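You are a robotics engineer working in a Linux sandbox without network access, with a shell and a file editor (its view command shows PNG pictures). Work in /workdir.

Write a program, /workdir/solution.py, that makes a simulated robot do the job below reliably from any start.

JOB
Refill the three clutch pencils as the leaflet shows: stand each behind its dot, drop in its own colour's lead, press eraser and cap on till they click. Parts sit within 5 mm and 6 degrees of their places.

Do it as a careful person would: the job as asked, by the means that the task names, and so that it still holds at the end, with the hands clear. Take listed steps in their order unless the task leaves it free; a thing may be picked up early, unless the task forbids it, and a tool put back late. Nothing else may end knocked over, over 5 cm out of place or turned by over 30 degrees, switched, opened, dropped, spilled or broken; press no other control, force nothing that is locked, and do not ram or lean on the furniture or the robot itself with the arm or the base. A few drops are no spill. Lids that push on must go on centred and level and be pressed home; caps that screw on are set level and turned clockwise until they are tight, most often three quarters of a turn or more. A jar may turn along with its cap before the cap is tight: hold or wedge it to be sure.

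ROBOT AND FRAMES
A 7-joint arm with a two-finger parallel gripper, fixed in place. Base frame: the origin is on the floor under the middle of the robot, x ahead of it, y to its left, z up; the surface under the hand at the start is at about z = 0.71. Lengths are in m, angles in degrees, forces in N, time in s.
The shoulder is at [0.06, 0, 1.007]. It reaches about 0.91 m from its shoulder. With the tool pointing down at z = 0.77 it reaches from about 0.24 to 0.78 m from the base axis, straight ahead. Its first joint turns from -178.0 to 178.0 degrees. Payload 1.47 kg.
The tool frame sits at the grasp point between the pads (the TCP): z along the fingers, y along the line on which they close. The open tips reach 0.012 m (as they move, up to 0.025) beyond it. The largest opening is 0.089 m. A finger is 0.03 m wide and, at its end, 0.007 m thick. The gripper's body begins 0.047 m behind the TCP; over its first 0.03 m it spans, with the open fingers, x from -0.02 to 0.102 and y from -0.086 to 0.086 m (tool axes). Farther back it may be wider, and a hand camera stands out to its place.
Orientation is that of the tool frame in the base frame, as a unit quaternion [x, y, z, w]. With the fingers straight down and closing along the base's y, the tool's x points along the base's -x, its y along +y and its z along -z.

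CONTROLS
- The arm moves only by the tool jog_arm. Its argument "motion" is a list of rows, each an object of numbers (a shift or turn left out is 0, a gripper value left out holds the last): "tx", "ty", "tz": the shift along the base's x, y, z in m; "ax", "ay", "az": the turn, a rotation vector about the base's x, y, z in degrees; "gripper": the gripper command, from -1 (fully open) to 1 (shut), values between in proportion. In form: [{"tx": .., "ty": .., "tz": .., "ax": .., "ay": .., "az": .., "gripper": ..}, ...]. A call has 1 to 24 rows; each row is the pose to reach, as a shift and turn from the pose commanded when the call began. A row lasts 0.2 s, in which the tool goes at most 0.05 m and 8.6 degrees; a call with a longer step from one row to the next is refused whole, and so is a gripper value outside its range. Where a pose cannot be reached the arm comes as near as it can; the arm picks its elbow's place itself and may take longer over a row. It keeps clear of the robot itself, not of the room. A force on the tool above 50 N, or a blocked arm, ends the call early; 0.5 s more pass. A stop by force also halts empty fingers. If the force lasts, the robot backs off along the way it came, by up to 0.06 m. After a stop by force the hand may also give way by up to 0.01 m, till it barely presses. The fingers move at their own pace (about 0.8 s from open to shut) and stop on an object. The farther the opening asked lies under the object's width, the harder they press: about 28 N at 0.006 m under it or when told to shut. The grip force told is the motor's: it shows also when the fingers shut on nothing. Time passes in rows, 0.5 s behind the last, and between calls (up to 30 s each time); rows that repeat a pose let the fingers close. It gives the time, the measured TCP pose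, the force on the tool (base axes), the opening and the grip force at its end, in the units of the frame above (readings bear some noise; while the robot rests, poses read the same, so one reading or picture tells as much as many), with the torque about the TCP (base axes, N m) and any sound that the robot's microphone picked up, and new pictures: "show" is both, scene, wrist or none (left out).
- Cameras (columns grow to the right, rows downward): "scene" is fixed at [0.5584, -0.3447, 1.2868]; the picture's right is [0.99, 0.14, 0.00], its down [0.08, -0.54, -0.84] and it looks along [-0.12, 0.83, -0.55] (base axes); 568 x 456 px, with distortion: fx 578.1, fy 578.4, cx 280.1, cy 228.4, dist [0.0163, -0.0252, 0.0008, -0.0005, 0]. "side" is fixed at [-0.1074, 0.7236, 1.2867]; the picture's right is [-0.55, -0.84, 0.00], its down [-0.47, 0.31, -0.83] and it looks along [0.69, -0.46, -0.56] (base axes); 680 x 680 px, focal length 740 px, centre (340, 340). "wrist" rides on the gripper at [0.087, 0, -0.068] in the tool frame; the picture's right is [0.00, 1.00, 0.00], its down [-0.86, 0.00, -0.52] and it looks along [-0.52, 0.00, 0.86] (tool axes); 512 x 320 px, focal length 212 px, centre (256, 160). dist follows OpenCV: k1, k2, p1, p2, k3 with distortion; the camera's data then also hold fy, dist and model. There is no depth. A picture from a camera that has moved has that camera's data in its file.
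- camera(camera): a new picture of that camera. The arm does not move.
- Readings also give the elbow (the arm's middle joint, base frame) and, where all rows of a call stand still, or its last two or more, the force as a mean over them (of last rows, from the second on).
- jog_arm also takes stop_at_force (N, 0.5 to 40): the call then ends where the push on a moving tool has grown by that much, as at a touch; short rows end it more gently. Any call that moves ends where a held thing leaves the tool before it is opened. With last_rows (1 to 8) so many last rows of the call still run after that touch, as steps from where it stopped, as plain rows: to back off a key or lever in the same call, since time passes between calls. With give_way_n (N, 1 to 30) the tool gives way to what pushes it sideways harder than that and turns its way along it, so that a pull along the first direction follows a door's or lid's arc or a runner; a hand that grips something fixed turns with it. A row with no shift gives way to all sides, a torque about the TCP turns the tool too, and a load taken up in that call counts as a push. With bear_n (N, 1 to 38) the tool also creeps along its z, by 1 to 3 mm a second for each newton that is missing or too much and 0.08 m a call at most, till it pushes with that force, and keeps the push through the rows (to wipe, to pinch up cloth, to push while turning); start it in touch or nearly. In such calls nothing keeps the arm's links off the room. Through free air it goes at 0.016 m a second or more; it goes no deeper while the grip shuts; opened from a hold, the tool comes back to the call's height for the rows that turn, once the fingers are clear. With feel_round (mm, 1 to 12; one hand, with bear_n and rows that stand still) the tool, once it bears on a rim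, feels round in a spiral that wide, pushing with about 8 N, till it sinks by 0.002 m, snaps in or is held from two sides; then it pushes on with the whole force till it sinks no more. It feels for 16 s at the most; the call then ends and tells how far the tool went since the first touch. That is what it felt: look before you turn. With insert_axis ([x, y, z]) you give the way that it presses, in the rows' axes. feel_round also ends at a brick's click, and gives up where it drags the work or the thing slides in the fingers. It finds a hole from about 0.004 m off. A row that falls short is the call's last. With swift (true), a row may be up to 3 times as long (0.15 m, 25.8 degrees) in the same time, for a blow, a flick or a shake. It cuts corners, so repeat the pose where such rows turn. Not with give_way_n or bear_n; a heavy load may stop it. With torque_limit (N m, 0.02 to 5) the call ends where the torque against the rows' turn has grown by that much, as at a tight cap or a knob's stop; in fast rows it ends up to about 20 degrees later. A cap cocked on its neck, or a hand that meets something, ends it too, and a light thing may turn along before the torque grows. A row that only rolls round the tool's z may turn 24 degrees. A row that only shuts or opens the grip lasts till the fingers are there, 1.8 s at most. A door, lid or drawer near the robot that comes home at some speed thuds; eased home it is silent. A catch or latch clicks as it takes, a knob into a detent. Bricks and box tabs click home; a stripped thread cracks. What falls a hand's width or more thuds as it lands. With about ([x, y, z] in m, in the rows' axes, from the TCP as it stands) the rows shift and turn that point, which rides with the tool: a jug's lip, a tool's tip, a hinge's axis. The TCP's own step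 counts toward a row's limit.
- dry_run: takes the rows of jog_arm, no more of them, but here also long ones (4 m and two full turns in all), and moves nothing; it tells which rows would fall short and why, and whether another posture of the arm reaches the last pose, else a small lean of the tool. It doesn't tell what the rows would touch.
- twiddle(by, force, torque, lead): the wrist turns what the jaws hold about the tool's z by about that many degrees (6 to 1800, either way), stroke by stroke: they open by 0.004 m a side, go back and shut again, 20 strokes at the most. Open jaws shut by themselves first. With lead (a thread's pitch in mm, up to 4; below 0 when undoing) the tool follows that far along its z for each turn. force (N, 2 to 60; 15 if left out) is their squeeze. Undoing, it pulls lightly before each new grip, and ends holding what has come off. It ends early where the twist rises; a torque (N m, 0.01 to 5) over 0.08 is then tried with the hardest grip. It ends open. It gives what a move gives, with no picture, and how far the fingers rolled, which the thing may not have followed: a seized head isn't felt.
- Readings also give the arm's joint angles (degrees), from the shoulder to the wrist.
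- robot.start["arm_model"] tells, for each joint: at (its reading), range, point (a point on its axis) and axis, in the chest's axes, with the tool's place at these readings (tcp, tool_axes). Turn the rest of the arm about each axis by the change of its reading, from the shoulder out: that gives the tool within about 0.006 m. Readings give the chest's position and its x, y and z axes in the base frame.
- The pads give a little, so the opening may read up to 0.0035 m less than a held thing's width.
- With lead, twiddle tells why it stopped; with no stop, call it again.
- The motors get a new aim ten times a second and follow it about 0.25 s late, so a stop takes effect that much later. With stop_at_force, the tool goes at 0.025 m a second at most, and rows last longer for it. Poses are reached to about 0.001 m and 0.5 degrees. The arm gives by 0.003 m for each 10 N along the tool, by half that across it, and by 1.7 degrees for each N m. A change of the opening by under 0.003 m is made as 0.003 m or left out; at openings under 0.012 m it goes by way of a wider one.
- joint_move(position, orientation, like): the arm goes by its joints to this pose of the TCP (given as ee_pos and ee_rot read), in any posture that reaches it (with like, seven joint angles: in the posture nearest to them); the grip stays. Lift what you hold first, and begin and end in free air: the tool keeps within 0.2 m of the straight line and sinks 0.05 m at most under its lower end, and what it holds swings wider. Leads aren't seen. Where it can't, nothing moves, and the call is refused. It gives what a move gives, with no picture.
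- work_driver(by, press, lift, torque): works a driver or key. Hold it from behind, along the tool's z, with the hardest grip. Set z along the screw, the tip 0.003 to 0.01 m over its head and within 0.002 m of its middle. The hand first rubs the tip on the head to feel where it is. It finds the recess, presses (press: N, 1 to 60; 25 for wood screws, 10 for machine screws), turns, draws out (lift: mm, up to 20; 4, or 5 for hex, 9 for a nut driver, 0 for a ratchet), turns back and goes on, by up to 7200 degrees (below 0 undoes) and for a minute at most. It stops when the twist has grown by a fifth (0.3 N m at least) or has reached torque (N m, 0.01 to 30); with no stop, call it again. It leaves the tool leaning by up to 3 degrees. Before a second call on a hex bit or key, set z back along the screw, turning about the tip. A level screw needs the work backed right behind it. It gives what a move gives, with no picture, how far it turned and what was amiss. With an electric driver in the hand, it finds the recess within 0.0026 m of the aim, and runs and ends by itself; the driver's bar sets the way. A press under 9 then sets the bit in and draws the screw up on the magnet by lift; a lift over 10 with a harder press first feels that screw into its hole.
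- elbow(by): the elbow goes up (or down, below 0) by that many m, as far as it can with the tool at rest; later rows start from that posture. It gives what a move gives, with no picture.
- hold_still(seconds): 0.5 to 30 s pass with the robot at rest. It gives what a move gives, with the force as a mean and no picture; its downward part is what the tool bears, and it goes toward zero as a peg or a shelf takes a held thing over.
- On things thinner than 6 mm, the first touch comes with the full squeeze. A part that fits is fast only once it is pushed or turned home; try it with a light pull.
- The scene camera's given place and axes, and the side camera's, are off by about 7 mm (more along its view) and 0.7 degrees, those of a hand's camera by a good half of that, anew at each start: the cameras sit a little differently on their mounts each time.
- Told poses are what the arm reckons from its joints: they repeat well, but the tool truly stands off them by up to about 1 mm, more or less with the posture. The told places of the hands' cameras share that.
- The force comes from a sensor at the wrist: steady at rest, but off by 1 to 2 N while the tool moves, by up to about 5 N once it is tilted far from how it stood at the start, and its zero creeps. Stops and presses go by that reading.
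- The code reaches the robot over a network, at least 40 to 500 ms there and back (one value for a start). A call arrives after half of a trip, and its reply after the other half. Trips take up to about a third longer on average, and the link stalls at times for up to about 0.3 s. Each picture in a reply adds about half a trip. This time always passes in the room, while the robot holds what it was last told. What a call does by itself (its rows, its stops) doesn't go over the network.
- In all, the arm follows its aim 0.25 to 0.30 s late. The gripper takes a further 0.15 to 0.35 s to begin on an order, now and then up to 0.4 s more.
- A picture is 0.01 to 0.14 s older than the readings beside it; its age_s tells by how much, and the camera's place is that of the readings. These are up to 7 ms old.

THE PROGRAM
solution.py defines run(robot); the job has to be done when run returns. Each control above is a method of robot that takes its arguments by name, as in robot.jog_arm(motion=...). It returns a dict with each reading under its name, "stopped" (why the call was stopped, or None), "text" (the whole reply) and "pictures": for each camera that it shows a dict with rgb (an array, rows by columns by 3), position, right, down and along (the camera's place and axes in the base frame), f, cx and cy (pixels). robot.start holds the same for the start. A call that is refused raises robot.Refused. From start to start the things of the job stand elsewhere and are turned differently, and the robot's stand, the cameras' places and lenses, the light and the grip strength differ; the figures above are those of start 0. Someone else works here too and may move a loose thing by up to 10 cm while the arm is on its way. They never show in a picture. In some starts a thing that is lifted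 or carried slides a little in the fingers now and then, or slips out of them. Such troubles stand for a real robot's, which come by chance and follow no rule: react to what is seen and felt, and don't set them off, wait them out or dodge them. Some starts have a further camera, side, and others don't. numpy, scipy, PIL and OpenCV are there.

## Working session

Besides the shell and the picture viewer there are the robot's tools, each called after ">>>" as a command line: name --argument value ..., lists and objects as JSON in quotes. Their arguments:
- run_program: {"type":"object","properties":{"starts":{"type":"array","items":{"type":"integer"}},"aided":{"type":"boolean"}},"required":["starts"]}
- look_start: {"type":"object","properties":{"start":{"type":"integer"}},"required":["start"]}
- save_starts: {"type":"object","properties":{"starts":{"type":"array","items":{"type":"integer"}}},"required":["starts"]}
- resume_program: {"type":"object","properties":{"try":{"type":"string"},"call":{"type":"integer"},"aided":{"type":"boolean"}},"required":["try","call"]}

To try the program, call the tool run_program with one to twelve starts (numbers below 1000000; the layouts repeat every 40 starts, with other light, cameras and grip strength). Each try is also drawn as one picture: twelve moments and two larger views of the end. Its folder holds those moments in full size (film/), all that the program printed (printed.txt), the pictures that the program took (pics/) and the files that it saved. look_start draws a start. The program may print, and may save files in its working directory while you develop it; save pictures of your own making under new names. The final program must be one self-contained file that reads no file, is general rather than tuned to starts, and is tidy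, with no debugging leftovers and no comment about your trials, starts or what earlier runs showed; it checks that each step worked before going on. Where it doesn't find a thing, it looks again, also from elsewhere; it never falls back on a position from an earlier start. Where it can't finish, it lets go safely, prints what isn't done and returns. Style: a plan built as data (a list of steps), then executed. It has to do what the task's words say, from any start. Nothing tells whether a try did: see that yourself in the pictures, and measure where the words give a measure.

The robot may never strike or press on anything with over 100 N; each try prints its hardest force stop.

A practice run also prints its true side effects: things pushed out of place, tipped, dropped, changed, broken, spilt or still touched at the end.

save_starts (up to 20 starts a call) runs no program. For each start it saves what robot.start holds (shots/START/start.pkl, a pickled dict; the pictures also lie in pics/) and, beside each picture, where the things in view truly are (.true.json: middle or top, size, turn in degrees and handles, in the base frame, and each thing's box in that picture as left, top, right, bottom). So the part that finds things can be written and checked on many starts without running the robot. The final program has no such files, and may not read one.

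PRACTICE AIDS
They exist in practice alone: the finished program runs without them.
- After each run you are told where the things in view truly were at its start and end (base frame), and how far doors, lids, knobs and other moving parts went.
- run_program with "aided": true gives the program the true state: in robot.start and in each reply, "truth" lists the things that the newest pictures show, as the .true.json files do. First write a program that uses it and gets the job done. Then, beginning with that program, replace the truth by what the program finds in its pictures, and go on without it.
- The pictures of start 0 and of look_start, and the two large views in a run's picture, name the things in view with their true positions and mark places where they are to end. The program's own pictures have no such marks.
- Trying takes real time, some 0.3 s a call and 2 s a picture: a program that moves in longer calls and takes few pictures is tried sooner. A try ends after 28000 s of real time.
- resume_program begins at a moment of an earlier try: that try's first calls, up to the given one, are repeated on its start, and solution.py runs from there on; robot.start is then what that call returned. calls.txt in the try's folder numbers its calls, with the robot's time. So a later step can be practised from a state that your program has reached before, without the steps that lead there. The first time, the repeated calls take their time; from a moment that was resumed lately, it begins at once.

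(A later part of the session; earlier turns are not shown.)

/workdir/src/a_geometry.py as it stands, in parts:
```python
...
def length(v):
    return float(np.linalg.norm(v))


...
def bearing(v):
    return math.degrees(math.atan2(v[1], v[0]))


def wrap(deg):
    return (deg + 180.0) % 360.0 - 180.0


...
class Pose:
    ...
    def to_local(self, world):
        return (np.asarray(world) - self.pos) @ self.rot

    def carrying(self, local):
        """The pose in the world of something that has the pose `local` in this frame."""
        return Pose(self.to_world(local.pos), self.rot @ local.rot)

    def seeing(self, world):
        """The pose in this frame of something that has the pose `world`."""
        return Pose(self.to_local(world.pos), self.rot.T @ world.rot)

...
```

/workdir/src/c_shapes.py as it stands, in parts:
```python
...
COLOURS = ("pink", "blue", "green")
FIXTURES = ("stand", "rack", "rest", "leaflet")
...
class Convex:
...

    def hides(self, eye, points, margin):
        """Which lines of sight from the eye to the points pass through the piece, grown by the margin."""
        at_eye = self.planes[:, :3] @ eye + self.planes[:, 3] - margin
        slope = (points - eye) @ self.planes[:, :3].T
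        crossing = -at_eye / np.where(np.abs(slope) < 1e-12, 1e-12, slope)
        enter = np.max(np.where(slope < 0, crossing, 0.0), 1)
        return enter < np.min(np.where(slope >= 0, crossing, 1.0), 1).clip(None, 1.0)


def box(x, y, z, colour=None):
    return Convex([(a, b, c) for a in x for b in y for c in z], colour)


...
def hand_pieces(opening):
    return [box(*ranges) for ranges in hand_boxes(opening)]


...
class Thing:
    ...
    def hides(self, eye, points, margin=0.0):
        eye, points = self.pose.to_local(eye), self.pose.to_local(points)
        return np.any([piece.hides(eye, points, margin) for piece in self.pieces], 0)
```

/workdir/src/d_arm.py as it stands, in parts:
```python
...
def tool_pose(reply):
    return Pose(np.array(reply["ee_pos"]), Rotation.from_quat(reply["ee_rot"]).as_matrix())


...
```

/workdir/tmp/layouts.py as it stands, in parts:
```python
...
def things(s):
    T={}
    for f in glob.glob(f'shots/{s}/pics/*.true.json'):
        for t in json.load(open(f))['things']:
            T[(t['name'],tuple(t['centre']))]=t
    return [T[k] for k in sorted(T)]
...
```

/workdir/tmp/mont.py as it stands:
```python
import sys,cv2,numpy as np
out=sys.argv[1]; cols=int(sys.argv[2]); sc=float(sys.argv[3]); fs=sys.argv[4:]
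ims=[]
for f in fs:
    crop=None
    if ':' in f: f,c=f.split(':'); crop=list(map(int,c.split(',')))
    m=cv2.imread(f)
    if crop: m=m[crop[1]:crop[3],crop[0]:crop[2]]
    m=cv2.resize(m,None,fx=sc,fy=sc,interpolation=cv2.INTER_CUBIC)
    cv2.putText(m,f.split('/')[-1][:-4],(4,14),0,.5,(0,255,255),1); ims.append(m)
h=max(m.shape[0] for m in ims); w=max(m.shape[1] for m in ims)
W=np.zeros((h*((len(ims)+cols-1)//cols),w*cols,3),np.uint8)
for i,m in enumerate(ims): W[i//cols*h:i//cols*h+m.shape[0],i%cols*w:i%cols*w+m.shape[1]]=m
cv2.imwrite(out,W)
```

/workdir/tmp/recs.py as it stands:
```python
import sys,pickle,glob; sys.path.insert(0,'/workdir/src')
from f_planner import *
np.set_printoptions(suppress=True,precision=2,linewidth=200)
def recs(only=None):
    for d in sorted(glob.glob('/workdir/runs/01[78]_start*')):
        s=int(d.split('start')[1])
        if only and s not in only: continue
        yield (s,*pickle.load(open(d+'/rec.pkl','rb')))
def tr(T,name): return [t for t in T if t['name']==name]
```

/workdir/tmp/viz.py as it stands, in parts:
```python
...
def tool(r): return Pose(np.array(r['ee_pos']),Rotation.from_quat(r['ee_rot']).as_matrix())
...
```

View /workdir/tmp/a.png

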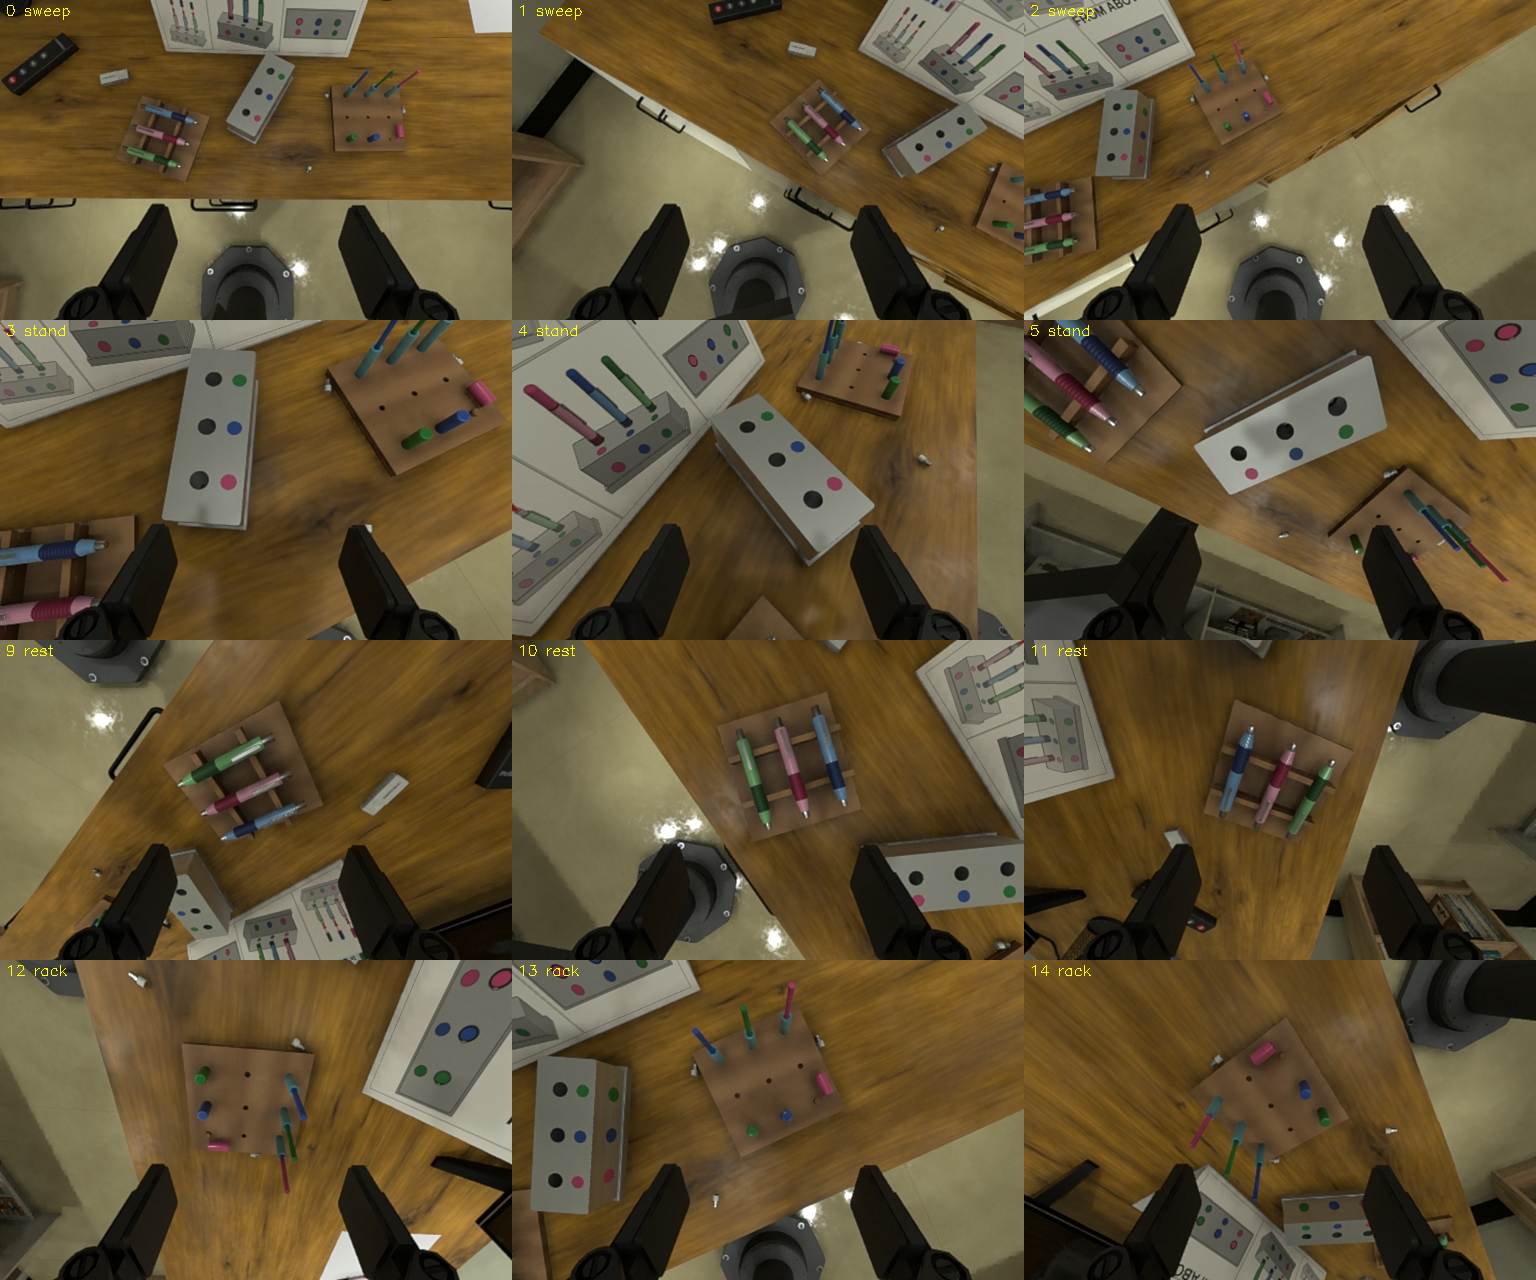

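```bash
cd /workdir; for d in runs/00[5-9]_start0 runs/01[0-6]_start0; do echo $d $(ls $d/pics | wc -l) $(ls $d/pics/*wrist.png | xargs -n1 basename | cut -c1-3 | tr '\n' ' '); done; cat exp/base.py | head -80
```

```text
runs/005_start0 14 000 061 065 066
runs/006_start0 22 000 006 018 019 020 022 024
runs/007_start0 52 000 006 007 014 015 016 019 020 027 028 035 036 037 040 041 046 051 056 061 067
runs/008_start0 10 073 075 076 078 079
runs/009_start0 6 000
runs/010_start0 24 075 077 078 080 081 089 094 098 107 116 125 134
runs/011_start0 36 135 139 140 141 146 149 150 151 152 156 159 163 169 174 178 181 184
runs/012_start0 38 166 168 169 174 176 178 183 189 194 197 201 206 207 209 210 211 213
runs/013_start0 8 214 231
runs/014_start0 12 167 174 176 178 179 180
runs/015_start0 32 181 186 188 189 190 191 198 203 207 210 215 216 218 219 221
runs/016_start0 32 182 186 189 191 192 194 195 197 202 204 205 206 207 213 215
import numpy as np, math, time, pickle
from scipy.spatial.transform import Rotation as Rot
def unit(v):
    v=np.asarray(v,float); return v/np.linalg.norm(v)
def frame(z,x):
    z=unit(z); x=unit(np.asarray(x,float)-z*np.dot(x,z)); return np.column_stack([x,np.cross(z,x),z])
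def head(deg): return np.array([math.cos(math.radians(deg)),math.sin(math.radians(deg)),0.])
UP=np.array([0,0,1.])
def tilted(az,tilt):
    """camera on the side az; tilt>0 lifts the camera (tool z leans toward az)"""
    h=head(az); t=math.radians(tilt)
    return frame(h*math.sin(t)-UP*math.cos(t), h*math.cos(t)+UP*math.sin(t))
def cmd_of(w): return float(np.clip(1-2*w/0.0887,-1,1))
class A:
    def __init__(s,robot):
        s.r=robot; s.take(robot.start); s.p=s.pos.copy(); s.R=s.rot.copy(); s.log=[]
    def take(s,r):
        s.last=r; s.pos=np.array(r['ee_pos']); s.rot=Rot.from_quat(r['ee_rot']).as_matrix(); return r
    def brief(s,tag=''):
        r=s.last
        print(tag,'t',r['time'],'pos',r['ee_pos'],'err',np.round((s.pos-s.p)*1000,1),'ang',np.round(np.degrees(Rot.from_matrix(s.rot@s.R.T).as_rotvec()),2),'F',r['force'],'open',r['opening'],r['gripper_force'],'q',r['joint angles'],'stop',r['stopped'],{k:v for k,v in r.items() if k not in('time','ee_pos','ee_rot','force','moment','opening','gripper_force','joint angles','elbow','chest position','chest axes','stopped','text','pictures','truth','arm_model')})
    def go(s,p=None,R=None,step=0.04,turn=8,hold=0,**kw):
        p=s.p if p is None else np.asarray(p,float); R=s.R if R is None else R
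        d=p-s.p; w=np.degrees(Rot.from_matrix(R@s.R.T).as_rotvec())
        n=max(1,math.ceil(np.linalg.norm(d)/step),math.ceil(np.linalg.norm(w)/turn))
        k=math.ceil(n/(24-hold)); m=math.ceil(n/k)
        for j in range(k):
            rows=[dict(zip(('tx','ty','tz','ax','ay','az'),map(float,np.r_[d,w]*(i+1)/m/k))) for i in range(m)]
            if j==k-1: rows+=[rows[-1]]*hold
            a=dict(kw)
            if j<k-1: a.pop('show',None)
            r=s.take(s.r.jog_arm(motion=rows,**a))
            if r['stopped']:
                s.p=s.pos.copy(); s.R=s.rot.copy(); return r
        s.p=p.copy(); s.R=R.copy(); return r
    def grip(s,w,**kw):
        return s.take(s.r.jog_arm(motion=[{'gripper':cmd_of(w)}],**kw))
    def joint(s,p,R,like=None):
        kw={} if like is None else {'like':list(like)}
        r=s.take(s.r.joint_move(position=list(map(float,p)),orientation=list(map(float,Rot.from_matrix(R).as_quat())),**kw))
        s.p=np.asarray(p,float).copy(); s.R=R.copy(); return r
    def pic(s,c='wrist'):
        r=s.r.camera(camera=c); return r
def truth(r,name): return [t for t in r['truth'] if t['name']==name]
def view(target,az,dist,tilt):
    R=tilted(az,tilt); along=R@np.array([-0.5166,0,0.8562])
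    return np.asarray(target)-along*dist-R@np.array([0.087,0,-0.068]),R
def rec(a,L,tag=''):
    r=a.last; L.append((tag,{k:v for k,v in r.items() if k!='text'}))
```

```bash
cd /workdir; python tmp/mont.py tmp/a.png 3 1 runs/007_start0/pics/{014,020,027,028,036,041}_wrist.png runs/012_start0/pics/{178,197,206}_wrist.png runs/016_start0/pics/{192,204,213}_wrist.png
```

```text
(no output)
```

View /workdir/tmp/a.png

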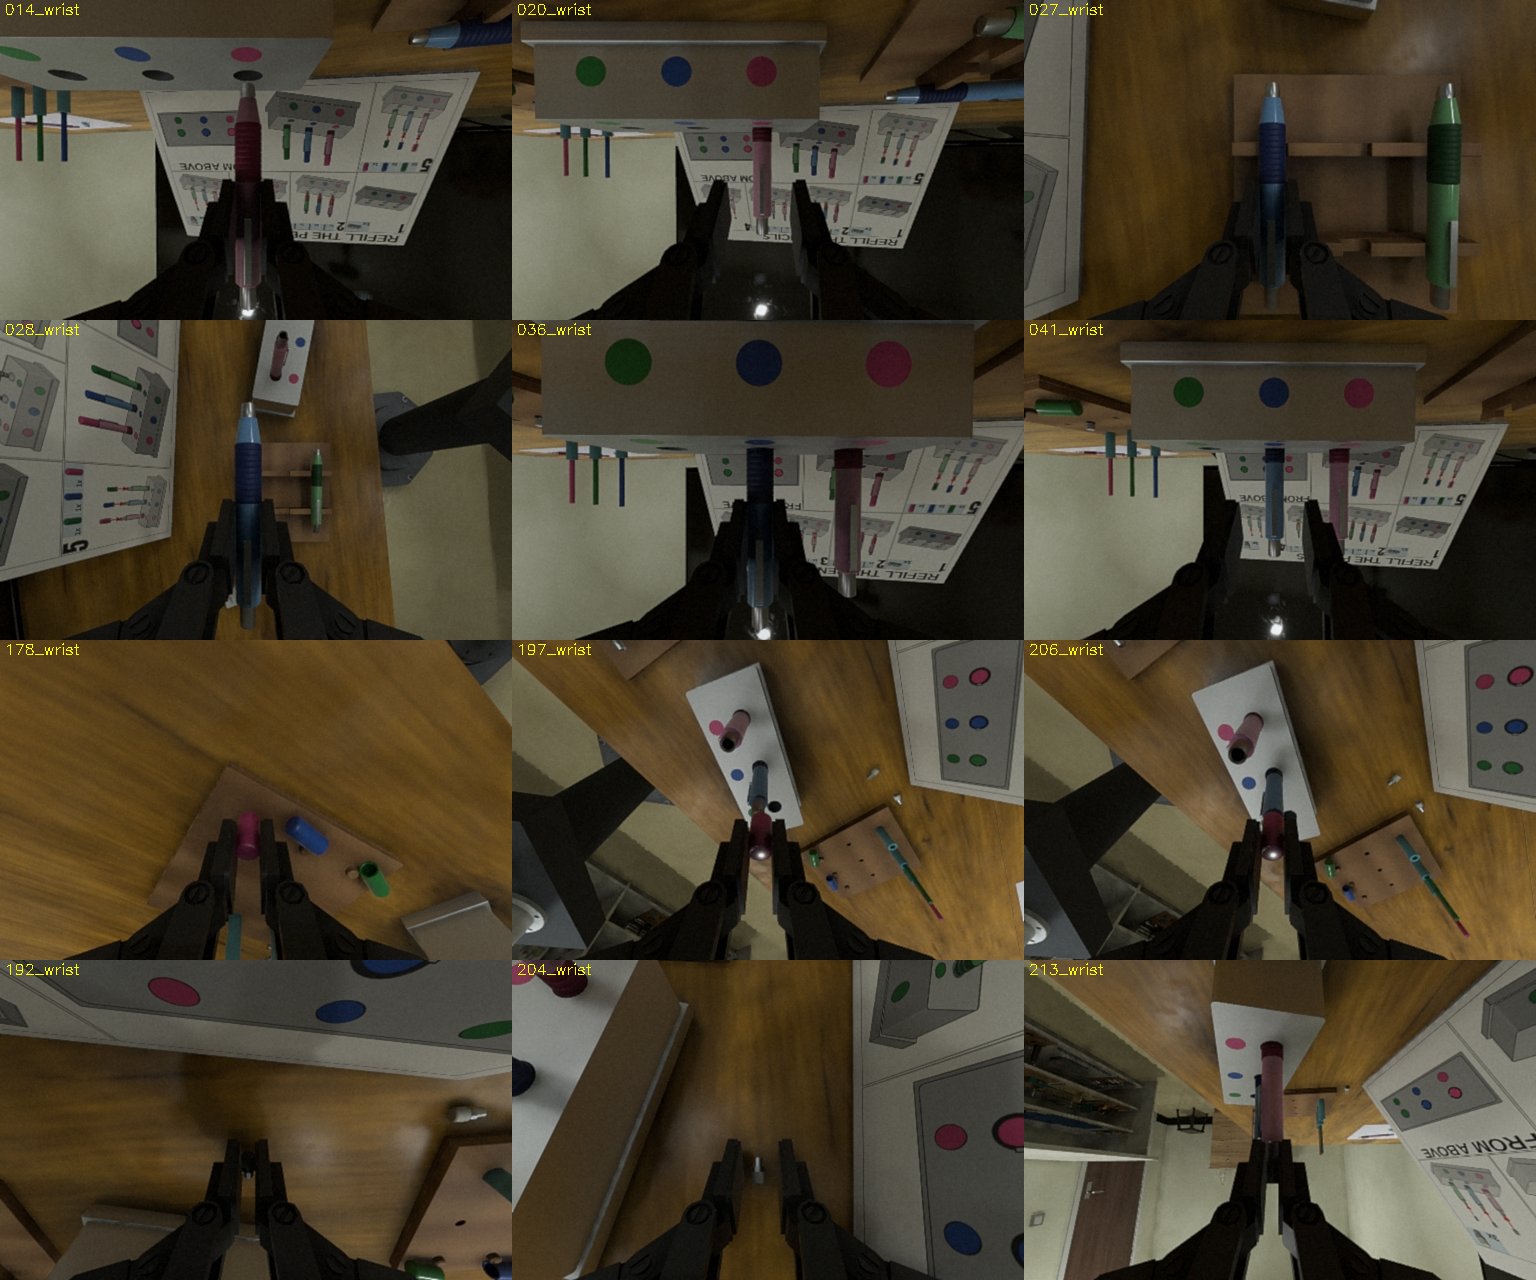

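```bash
cd /workdir; cat > tmp/t.py <<'E'
import sys,pickle; sys.path.insert(0,'tmp'); sys.path.insert(0,'src')
from layouts import things
from f_planner import *
np.set_printoptions(suppress=True,precision=3,linewidth=200)
seen=set()
for t in things(0)+things(2):
    if t['name'] not in seen: seen.add(t['name']); print({k:v for k,v in t.items() if k!='box'})
B=[]
for s in range(40):
    st=pickle.load(open(f'shots/{s}/start.pkl','rb')); p=np.array(st['ee_pos']); B.append([bearing(p-[.06,0,0]),length(p[:2]-[.06,0]),p[2],bearing(tool_pose(st).rot[:,0])])
B=np.array(B); print(B.min(0),B.max(0)); print(st['pictures']['wrist'].keys(), st.keys())
E
python tmp/t.py
```

```text
{'name': 'clutch pencil', 'centre': [0.287, 0.484, 0.738], 'size': [0.016, 0.014, 0.126], 'yaw': 129.0, 'tilt': 91, 'foot_top_z': [0.729, 0.747]}
{'name': 'colour lead', 'centre': [0.653, 0.272, 0.769], 'size': [0.006, 0.006, 0.095], 'yaw': -42.0, 'tilt': 0, 'foot_top_z': [0.721, 0.816]}
{'name': 'eraser plug', 'centre': [0.611, 0.352, 0.714], 'size': [0.008, 0.008, 0.016], 'yaw': -18.0, 'tilt': 92, 'foot_top_z': [0.709, 0.719]}
{'name': 'pencil rest', 'centre': [0.322, 0.516, 0.723], 'size': [0.16, 0.15, 0.027], 'yaw': -51.0, 'tilt': 0, 'foot_top_z': [0.71, 0.737]}
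{'name': 'pencil stand', 'centre': [0.458, 0.353, 0.738], 'size': [0.176, 0.07, 0.056], 'yaw': -62.0, 'tilt': 0, 'foot_top_z': [0.71, 0.766]}
{'name': 'push cap', 'centre': [0.571, 0.203, 0.728], 'size': [0.014, 0.014, 0.028], 'yaw': -147.0, 'tilt': 90, 'foot_top_z': [0.721, 0.735]}
[ -23.881    0.33     0.971 -180.   ] [ 91.002   0.492   1.076 180.   ]
dict_keys(['position', 'right', 'down', 'along', 'f', 'cx', 'cy', 'age_s', 'rgb']) dict_keys(['stopped', 'text', 'time', 'ee_pos', 'ee_rot', 'force', 'moment', 'opening', 'gripper_force', 'joint angles', 'elbow', 'chest position', 'chest axes', 'pictures', 'arm_model'])
```

```bash
cd /workdir; cat >> tmp/t.py <<'E'
print(B.round(2)[:,[0,1,2]].T); print(B[:,3].round())
for s in range(40):
    for t in things(s):
        if t['name']=='pencil leaflet': print(s,t['centre'],t['size'],t['yaw'],t['tilt'],end='; ')
print({t['name'] for s in range(40) for t in things(s)})
E
python tmp/t.py | tail -n +9 | cut -c1-900
```

```text
[[ 56.2   61.94  -8.46  55.08  23.58  20.26   9.65  -2.34  85.43  77.55  64.25  17.99  64.91   5.14  83.06  25.87  34.01  58.51 -23.88  91.    68.84 -16.31  42.43  -7.79  47.3   17.59  37.32  -4.65
    6.06 -10.22  80.81  -2.39  33.35  74.99  31.76   7.15  85.7   77.3    8.63  89.77]
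 [  0.39   0.36   0.4    0.39   0.33   0.41   0.4    0.47   0.37   0.36   0.37   0.39   0.4    0.39   0.46   0.34   0.43   0.4    0.48   0.37   0.43   0.41   0.49   0.4    0.49   0.41   0.43   0.4
    0.4    0.4    0.42   0.36   0.48   0.44   0.48   0.4    0.44   0.35   0.36   0.48]
 [  1.     1.02   0.98   0.98   1.07   1.02   0.99   1.01   1.07   1.04   1.06   1.03   1.01   1.05   1.07   1.02   1.05   1.05   0.99   1.     1.02   1.05   1.06   1.     1.06   0.99   1.04   1.
    0.97   1.     0.97   1.05   0.98   0.98   1.     1.     1.     1.01   1.08   1.07]]
[ 180. -180. -180.  180.  180.  180.  180. -180. -180.  180. -180.  180.  180. -180.  180. -180.  180. -180. -180. -180.  180. -180. -180. -180.  180. -180.  180. -180.  180. -180. -180.  180.  180.
 -180. -180. -180.  180. -180. -180.  180.]
1 [0.551, 0.489, 0.843] [0.42, 0.193, 0.265] -56.0 0; 3 [0.638, 0.472, 0.843] [0.42, 0.193, 0.265] -50.0 0; 11 [0.66, 0.409, 0.843] [0.42, 0.193, 0.265] -43.0 0; 12 [0.521, 0.53, 0.843] [0.42, 0.193, 0.265] -48.0 0; 17 [0.524, 0.573, 0.843] [0.42, 0.193, 0.265] -35.0 0; 22 [0.508, 0.53, 0.843] [0.42, 0.193, 0.265] -34.0 0; 24 [0.606, 0.437, 0.843] [0.42, 0.193, 0.265] -52.0 0; 32 [0.638, 0.567, 0.843] [0.42, 0.193, 0.265] -42.0 0; 34 [0.665, 0.571, 0.843] [0.42, 0.193, 0.265] -39.0 0; 35 [0.623, 0.413, 0.843] [0.42, 0.193, 0.265] -38.0 0; {'clutch pencil', 'push cap', 'colour lead', 'pencil leaflet', 'television', 'refill rack', 'pencil rest', 'eraser plug', 'eraser', 'pencil stand'}
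```

```bash
cd /workdir; cat > src/e_views.py <<'E'
from d_arm import *


# --------------------------------------------------------------------------- pictures

# Each paint's hue and its spread in degrees, and the saturations at which it begins to count and counts fully.
HUES = {"pink": (340, 20, 0.12, 0.30), "blue": (218, 20, 0.10, 0.28), "green": (118, 42, 0.14, 0.32),
        "teal": (180, 24, 0.10, 0.25), "brown": (24, 6, 0.25, 0.40), "wood": (30, 14, 0.30, 0.50)}


def ramp(value, low, high):
    return np.clip((value - low) / (high - low), 0.0, 1.0)


def sample(image, pixels):
    """The image's values between its pixels."""
    flat = np.asarray(pixels, np.float32).reshape(-1, 2)
    values = cv2.remap(image, flat[:, None, 0], flat[:, None, 1], cv2.INTER_LINEAR, borderMode=cv2.BORDER_REPLICATE)
    return values.reshape(pixels.shape[:-1] + image.shape[2:])


class Camera:
    """The hand's camera: its lens, its pose in the tool frame and its colour cast."""

    def __init__(self, start):
        picture = start["pictures"]["wrist"]
        told = Pose(np.array(picture["position"]), np.column_stack([picture[k] for k in ("right", "down", "along")]))
        self.mount = self.told_mount = tool_pose(start).seeing(told)
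        self.focal, self.centre = picture["f"], np.array([picture["cx"], picture["cy"]]) - 0.5
        self.size = picture["rgb"].shape[1::-1]
        pixels = np.stack(np.meshgrid(*map(np.arange, self.size)), -1)
        self.rays = np.dstack([(pixels - self.centre) / self.focal, np.ones(pixels.shape[:2])])
        self.gains = np.array([0.96, 0.985, 1.06])

    def pixels(self, local):
        return local[..., :2] / np.maximum(local[..., 2:], 1e-3) * self.focal + self.centre


class View:
    """A picture, with the pose and the opening that the hand had."""

    def __init__(self, camera, rgb, tool, opening):
        self.camera, self.tool, self.opening = camera, tool, opening
        self.rgb = (rgb * camera.gains).astype(np.float32)
        self.maps, self.depths = {}, {}

    @property
    def pose(self):
        return self.tool.carrying(self.camera.mount)

    def project(self, points):
        return self.camera.pixels(self.pose.to_local(points))

    @cached_property
    def hsv(self):
        hue, saturation, value = cv2.split(cv2.cvtColor(cv2.GaussianBlur(self.rgb, (0, 0), 0.6), cv2.COLOR_RGB2HSV))
        return hue, saturation * value / (value + 6), value

    def shade(self, name):
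        """How much each pixel looks like the named colour, from 0 to 1."""
        if name not in self.maps:
            hue, saturation, value = self.hsv
            if name in HUES:
                middle, spread, low, high = HUES[name]
                shade = ramp(np.abs(wrap(hue - middle)), 1.4 * spread, 0.7 * spread) * ramp(saturation, low, high)
            elif name == "paint":
                shade = np.max([self.shade(colour) for colour in COLOURS], 0)
            elif name == "dark":
                shade = ramp(value / cv2.blur(value, (41, 41)), 0.8, 0.45) * ramp(saturation, 0.5, 0.3)
            else:
                shade = ramp(saturation, 0.55, 0.25) * ramp(value, 22, 45)
            self.maps[name] = shade.astype(np.float32)
        return self.maps[name]

    def render(self, pieces, pose, margin):
        """The depth at which each pixel meets the pieces, grown by the margin."""
        depth = np.full(self.rgb.shape[:2], np.inf, np.float32)
        eye = pose.seeing(self.pose)
        for piece in pieces:
            corners = eye.to_local(piece.corners)
            pixels = self.camera.pixels(corners)
            pad = 2 + 2 * margin * self.camera.focal / max(corners[:, 2].min(), 0.02)
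            low, high = (np.clip(p, 0, self.camera.size).astype(int) for p in (pixels.min(0) - pad, pixels.max(0) + pad))
            window = np.s_[low[1]:high[1], low[0]:high[0]]
            if corners[:, 2].max() > 0 and np.all(high > low):
                depth[window] = np.minimum(depth[window], piece.entry(eye.pos, self.camera.rays[window] @ eye.rot.T, margin))
        return depth

    def depth(self, things):
        """The depth at which each pixel meets the hand or one of the things."""
        layers = [("hand", self.tool, hand_pieces(round(self.opening, 3))[:8], 0.0)]
        layers += [(thing, thing.pose, thing.pieces, 0.0 if thing.kind in FIXTURES else 1.5 * MM) for thing in things]
        for key, pose, pieces, margin in layers:
            known = self.depths.get(key)
            if known is None or known[0] is not pose or known[1] is not self.camera.mount:
                self.depths[key] = pose, self.camera.mount, self.render(pieces, pose, margin)
        return np.min([self.depths[key][2] for key, *_ in layers], 0)

    def sees(self, points, depth):
        """Which points lie in the picture with nothing in front of them."""
        local = self.pose.to_local(points)
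        pixels = np.rint(self.camera.pixels(local)).astype(int)
        inside = np.all((pixels >= 3) & (pixels < np.array(self.camera.size) - 3), -1) & (local[..., 2] > 0.03)
        pixels[~inside] = 0
        return inside & (local[..., 2] < depth[pixels[..., 1], pixels[..., 0]] + 2 * MM)
E
python - <<'E'
import re
p='/workdir/src/c_shapes.py'; s=open(p).read()
old=s[s.index("    def hides(self, eye, points, margin):\n        \"\"\"Which"):s.index("def box(")]
new='''    def entry(self, eye, rays, margin=0.0):
        """How far along the rays from the eye the piece, grown by the margin, begins; inf where they miss it."""
        at_eye = self.planes[:, :3] @ eye + self.planes[:, 3] - margin
        slope = rays @ self.planes[:, :3].T
        crossing = -at_eye / np.where(np.abs(slope) < 1e-12, 1e-12, slope)
        enter = np.max(np.where(slope < 0, crossing, 0.0), -1)
        return np.where(enter < np.min(np.where(slope >= 0, crossing, np.inf), -1), enter, np.inf)


'''
s=s.replace(old,new).replace("np.any([piece.hides(eye, points, margin) for piece in self.pieces], 0)","np.any([piece.entry(eye, points - eye, margin) < 1 for piece in self.pieces], 0)")
open(p,'w').write(s)
E
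cat > tmp/cls.py <<'E'
import sys; sys.path.insert(0,'/workdir/src'); sys.path.insert(0,'/workdir/tmp')
from recs import *
from e_views import *
PAL={'pink':(255,60,160),'blue':(40,80,255),'green':(0,220,0),'teal':(0,255,255),'brown':(120,50,20),'white':(255,255,255),'dark':(255,255,0)}
def classes(v):
    out=np.zeros(v.rgb.shape)
    for k,c in PAL.items(): out+=v.shade(k)[...,None]*c
    return out.clip(0,255)
if __name__=='__main__':
    rows=[]
    for a in sys.argv[1:]:
        s,i=map(int,a.split(':'))
        for s,st,L,T in recs([s]):
            cam=Camera(st); r=L[i][1]; v=View(cam,r['pictures']['wrist']['rgb'],tool_pose(r),r['opening'])
            c=classes(v); c[np.isfinite(v.depth([]))]*=0.5; c[np.isfinite(v.depth([]))]+=(0,40,0)
            rows.append(np.vstack([v.rgb.clip(0,255),c]))
    while len(rows)%3: rows.append(rows[0]*0)
    cv2.imwrite('/workdir/tmp/a.png',np.vstack([np.hstack(rows[i:i+3]) for i in range(0,len(rows),3)])[:,:,::-1].astype(np.uint8))
E
python tmp/cls.py 42:0 44:0 46:3 47:13 49:10 51:16
```

```text
(no output)
```

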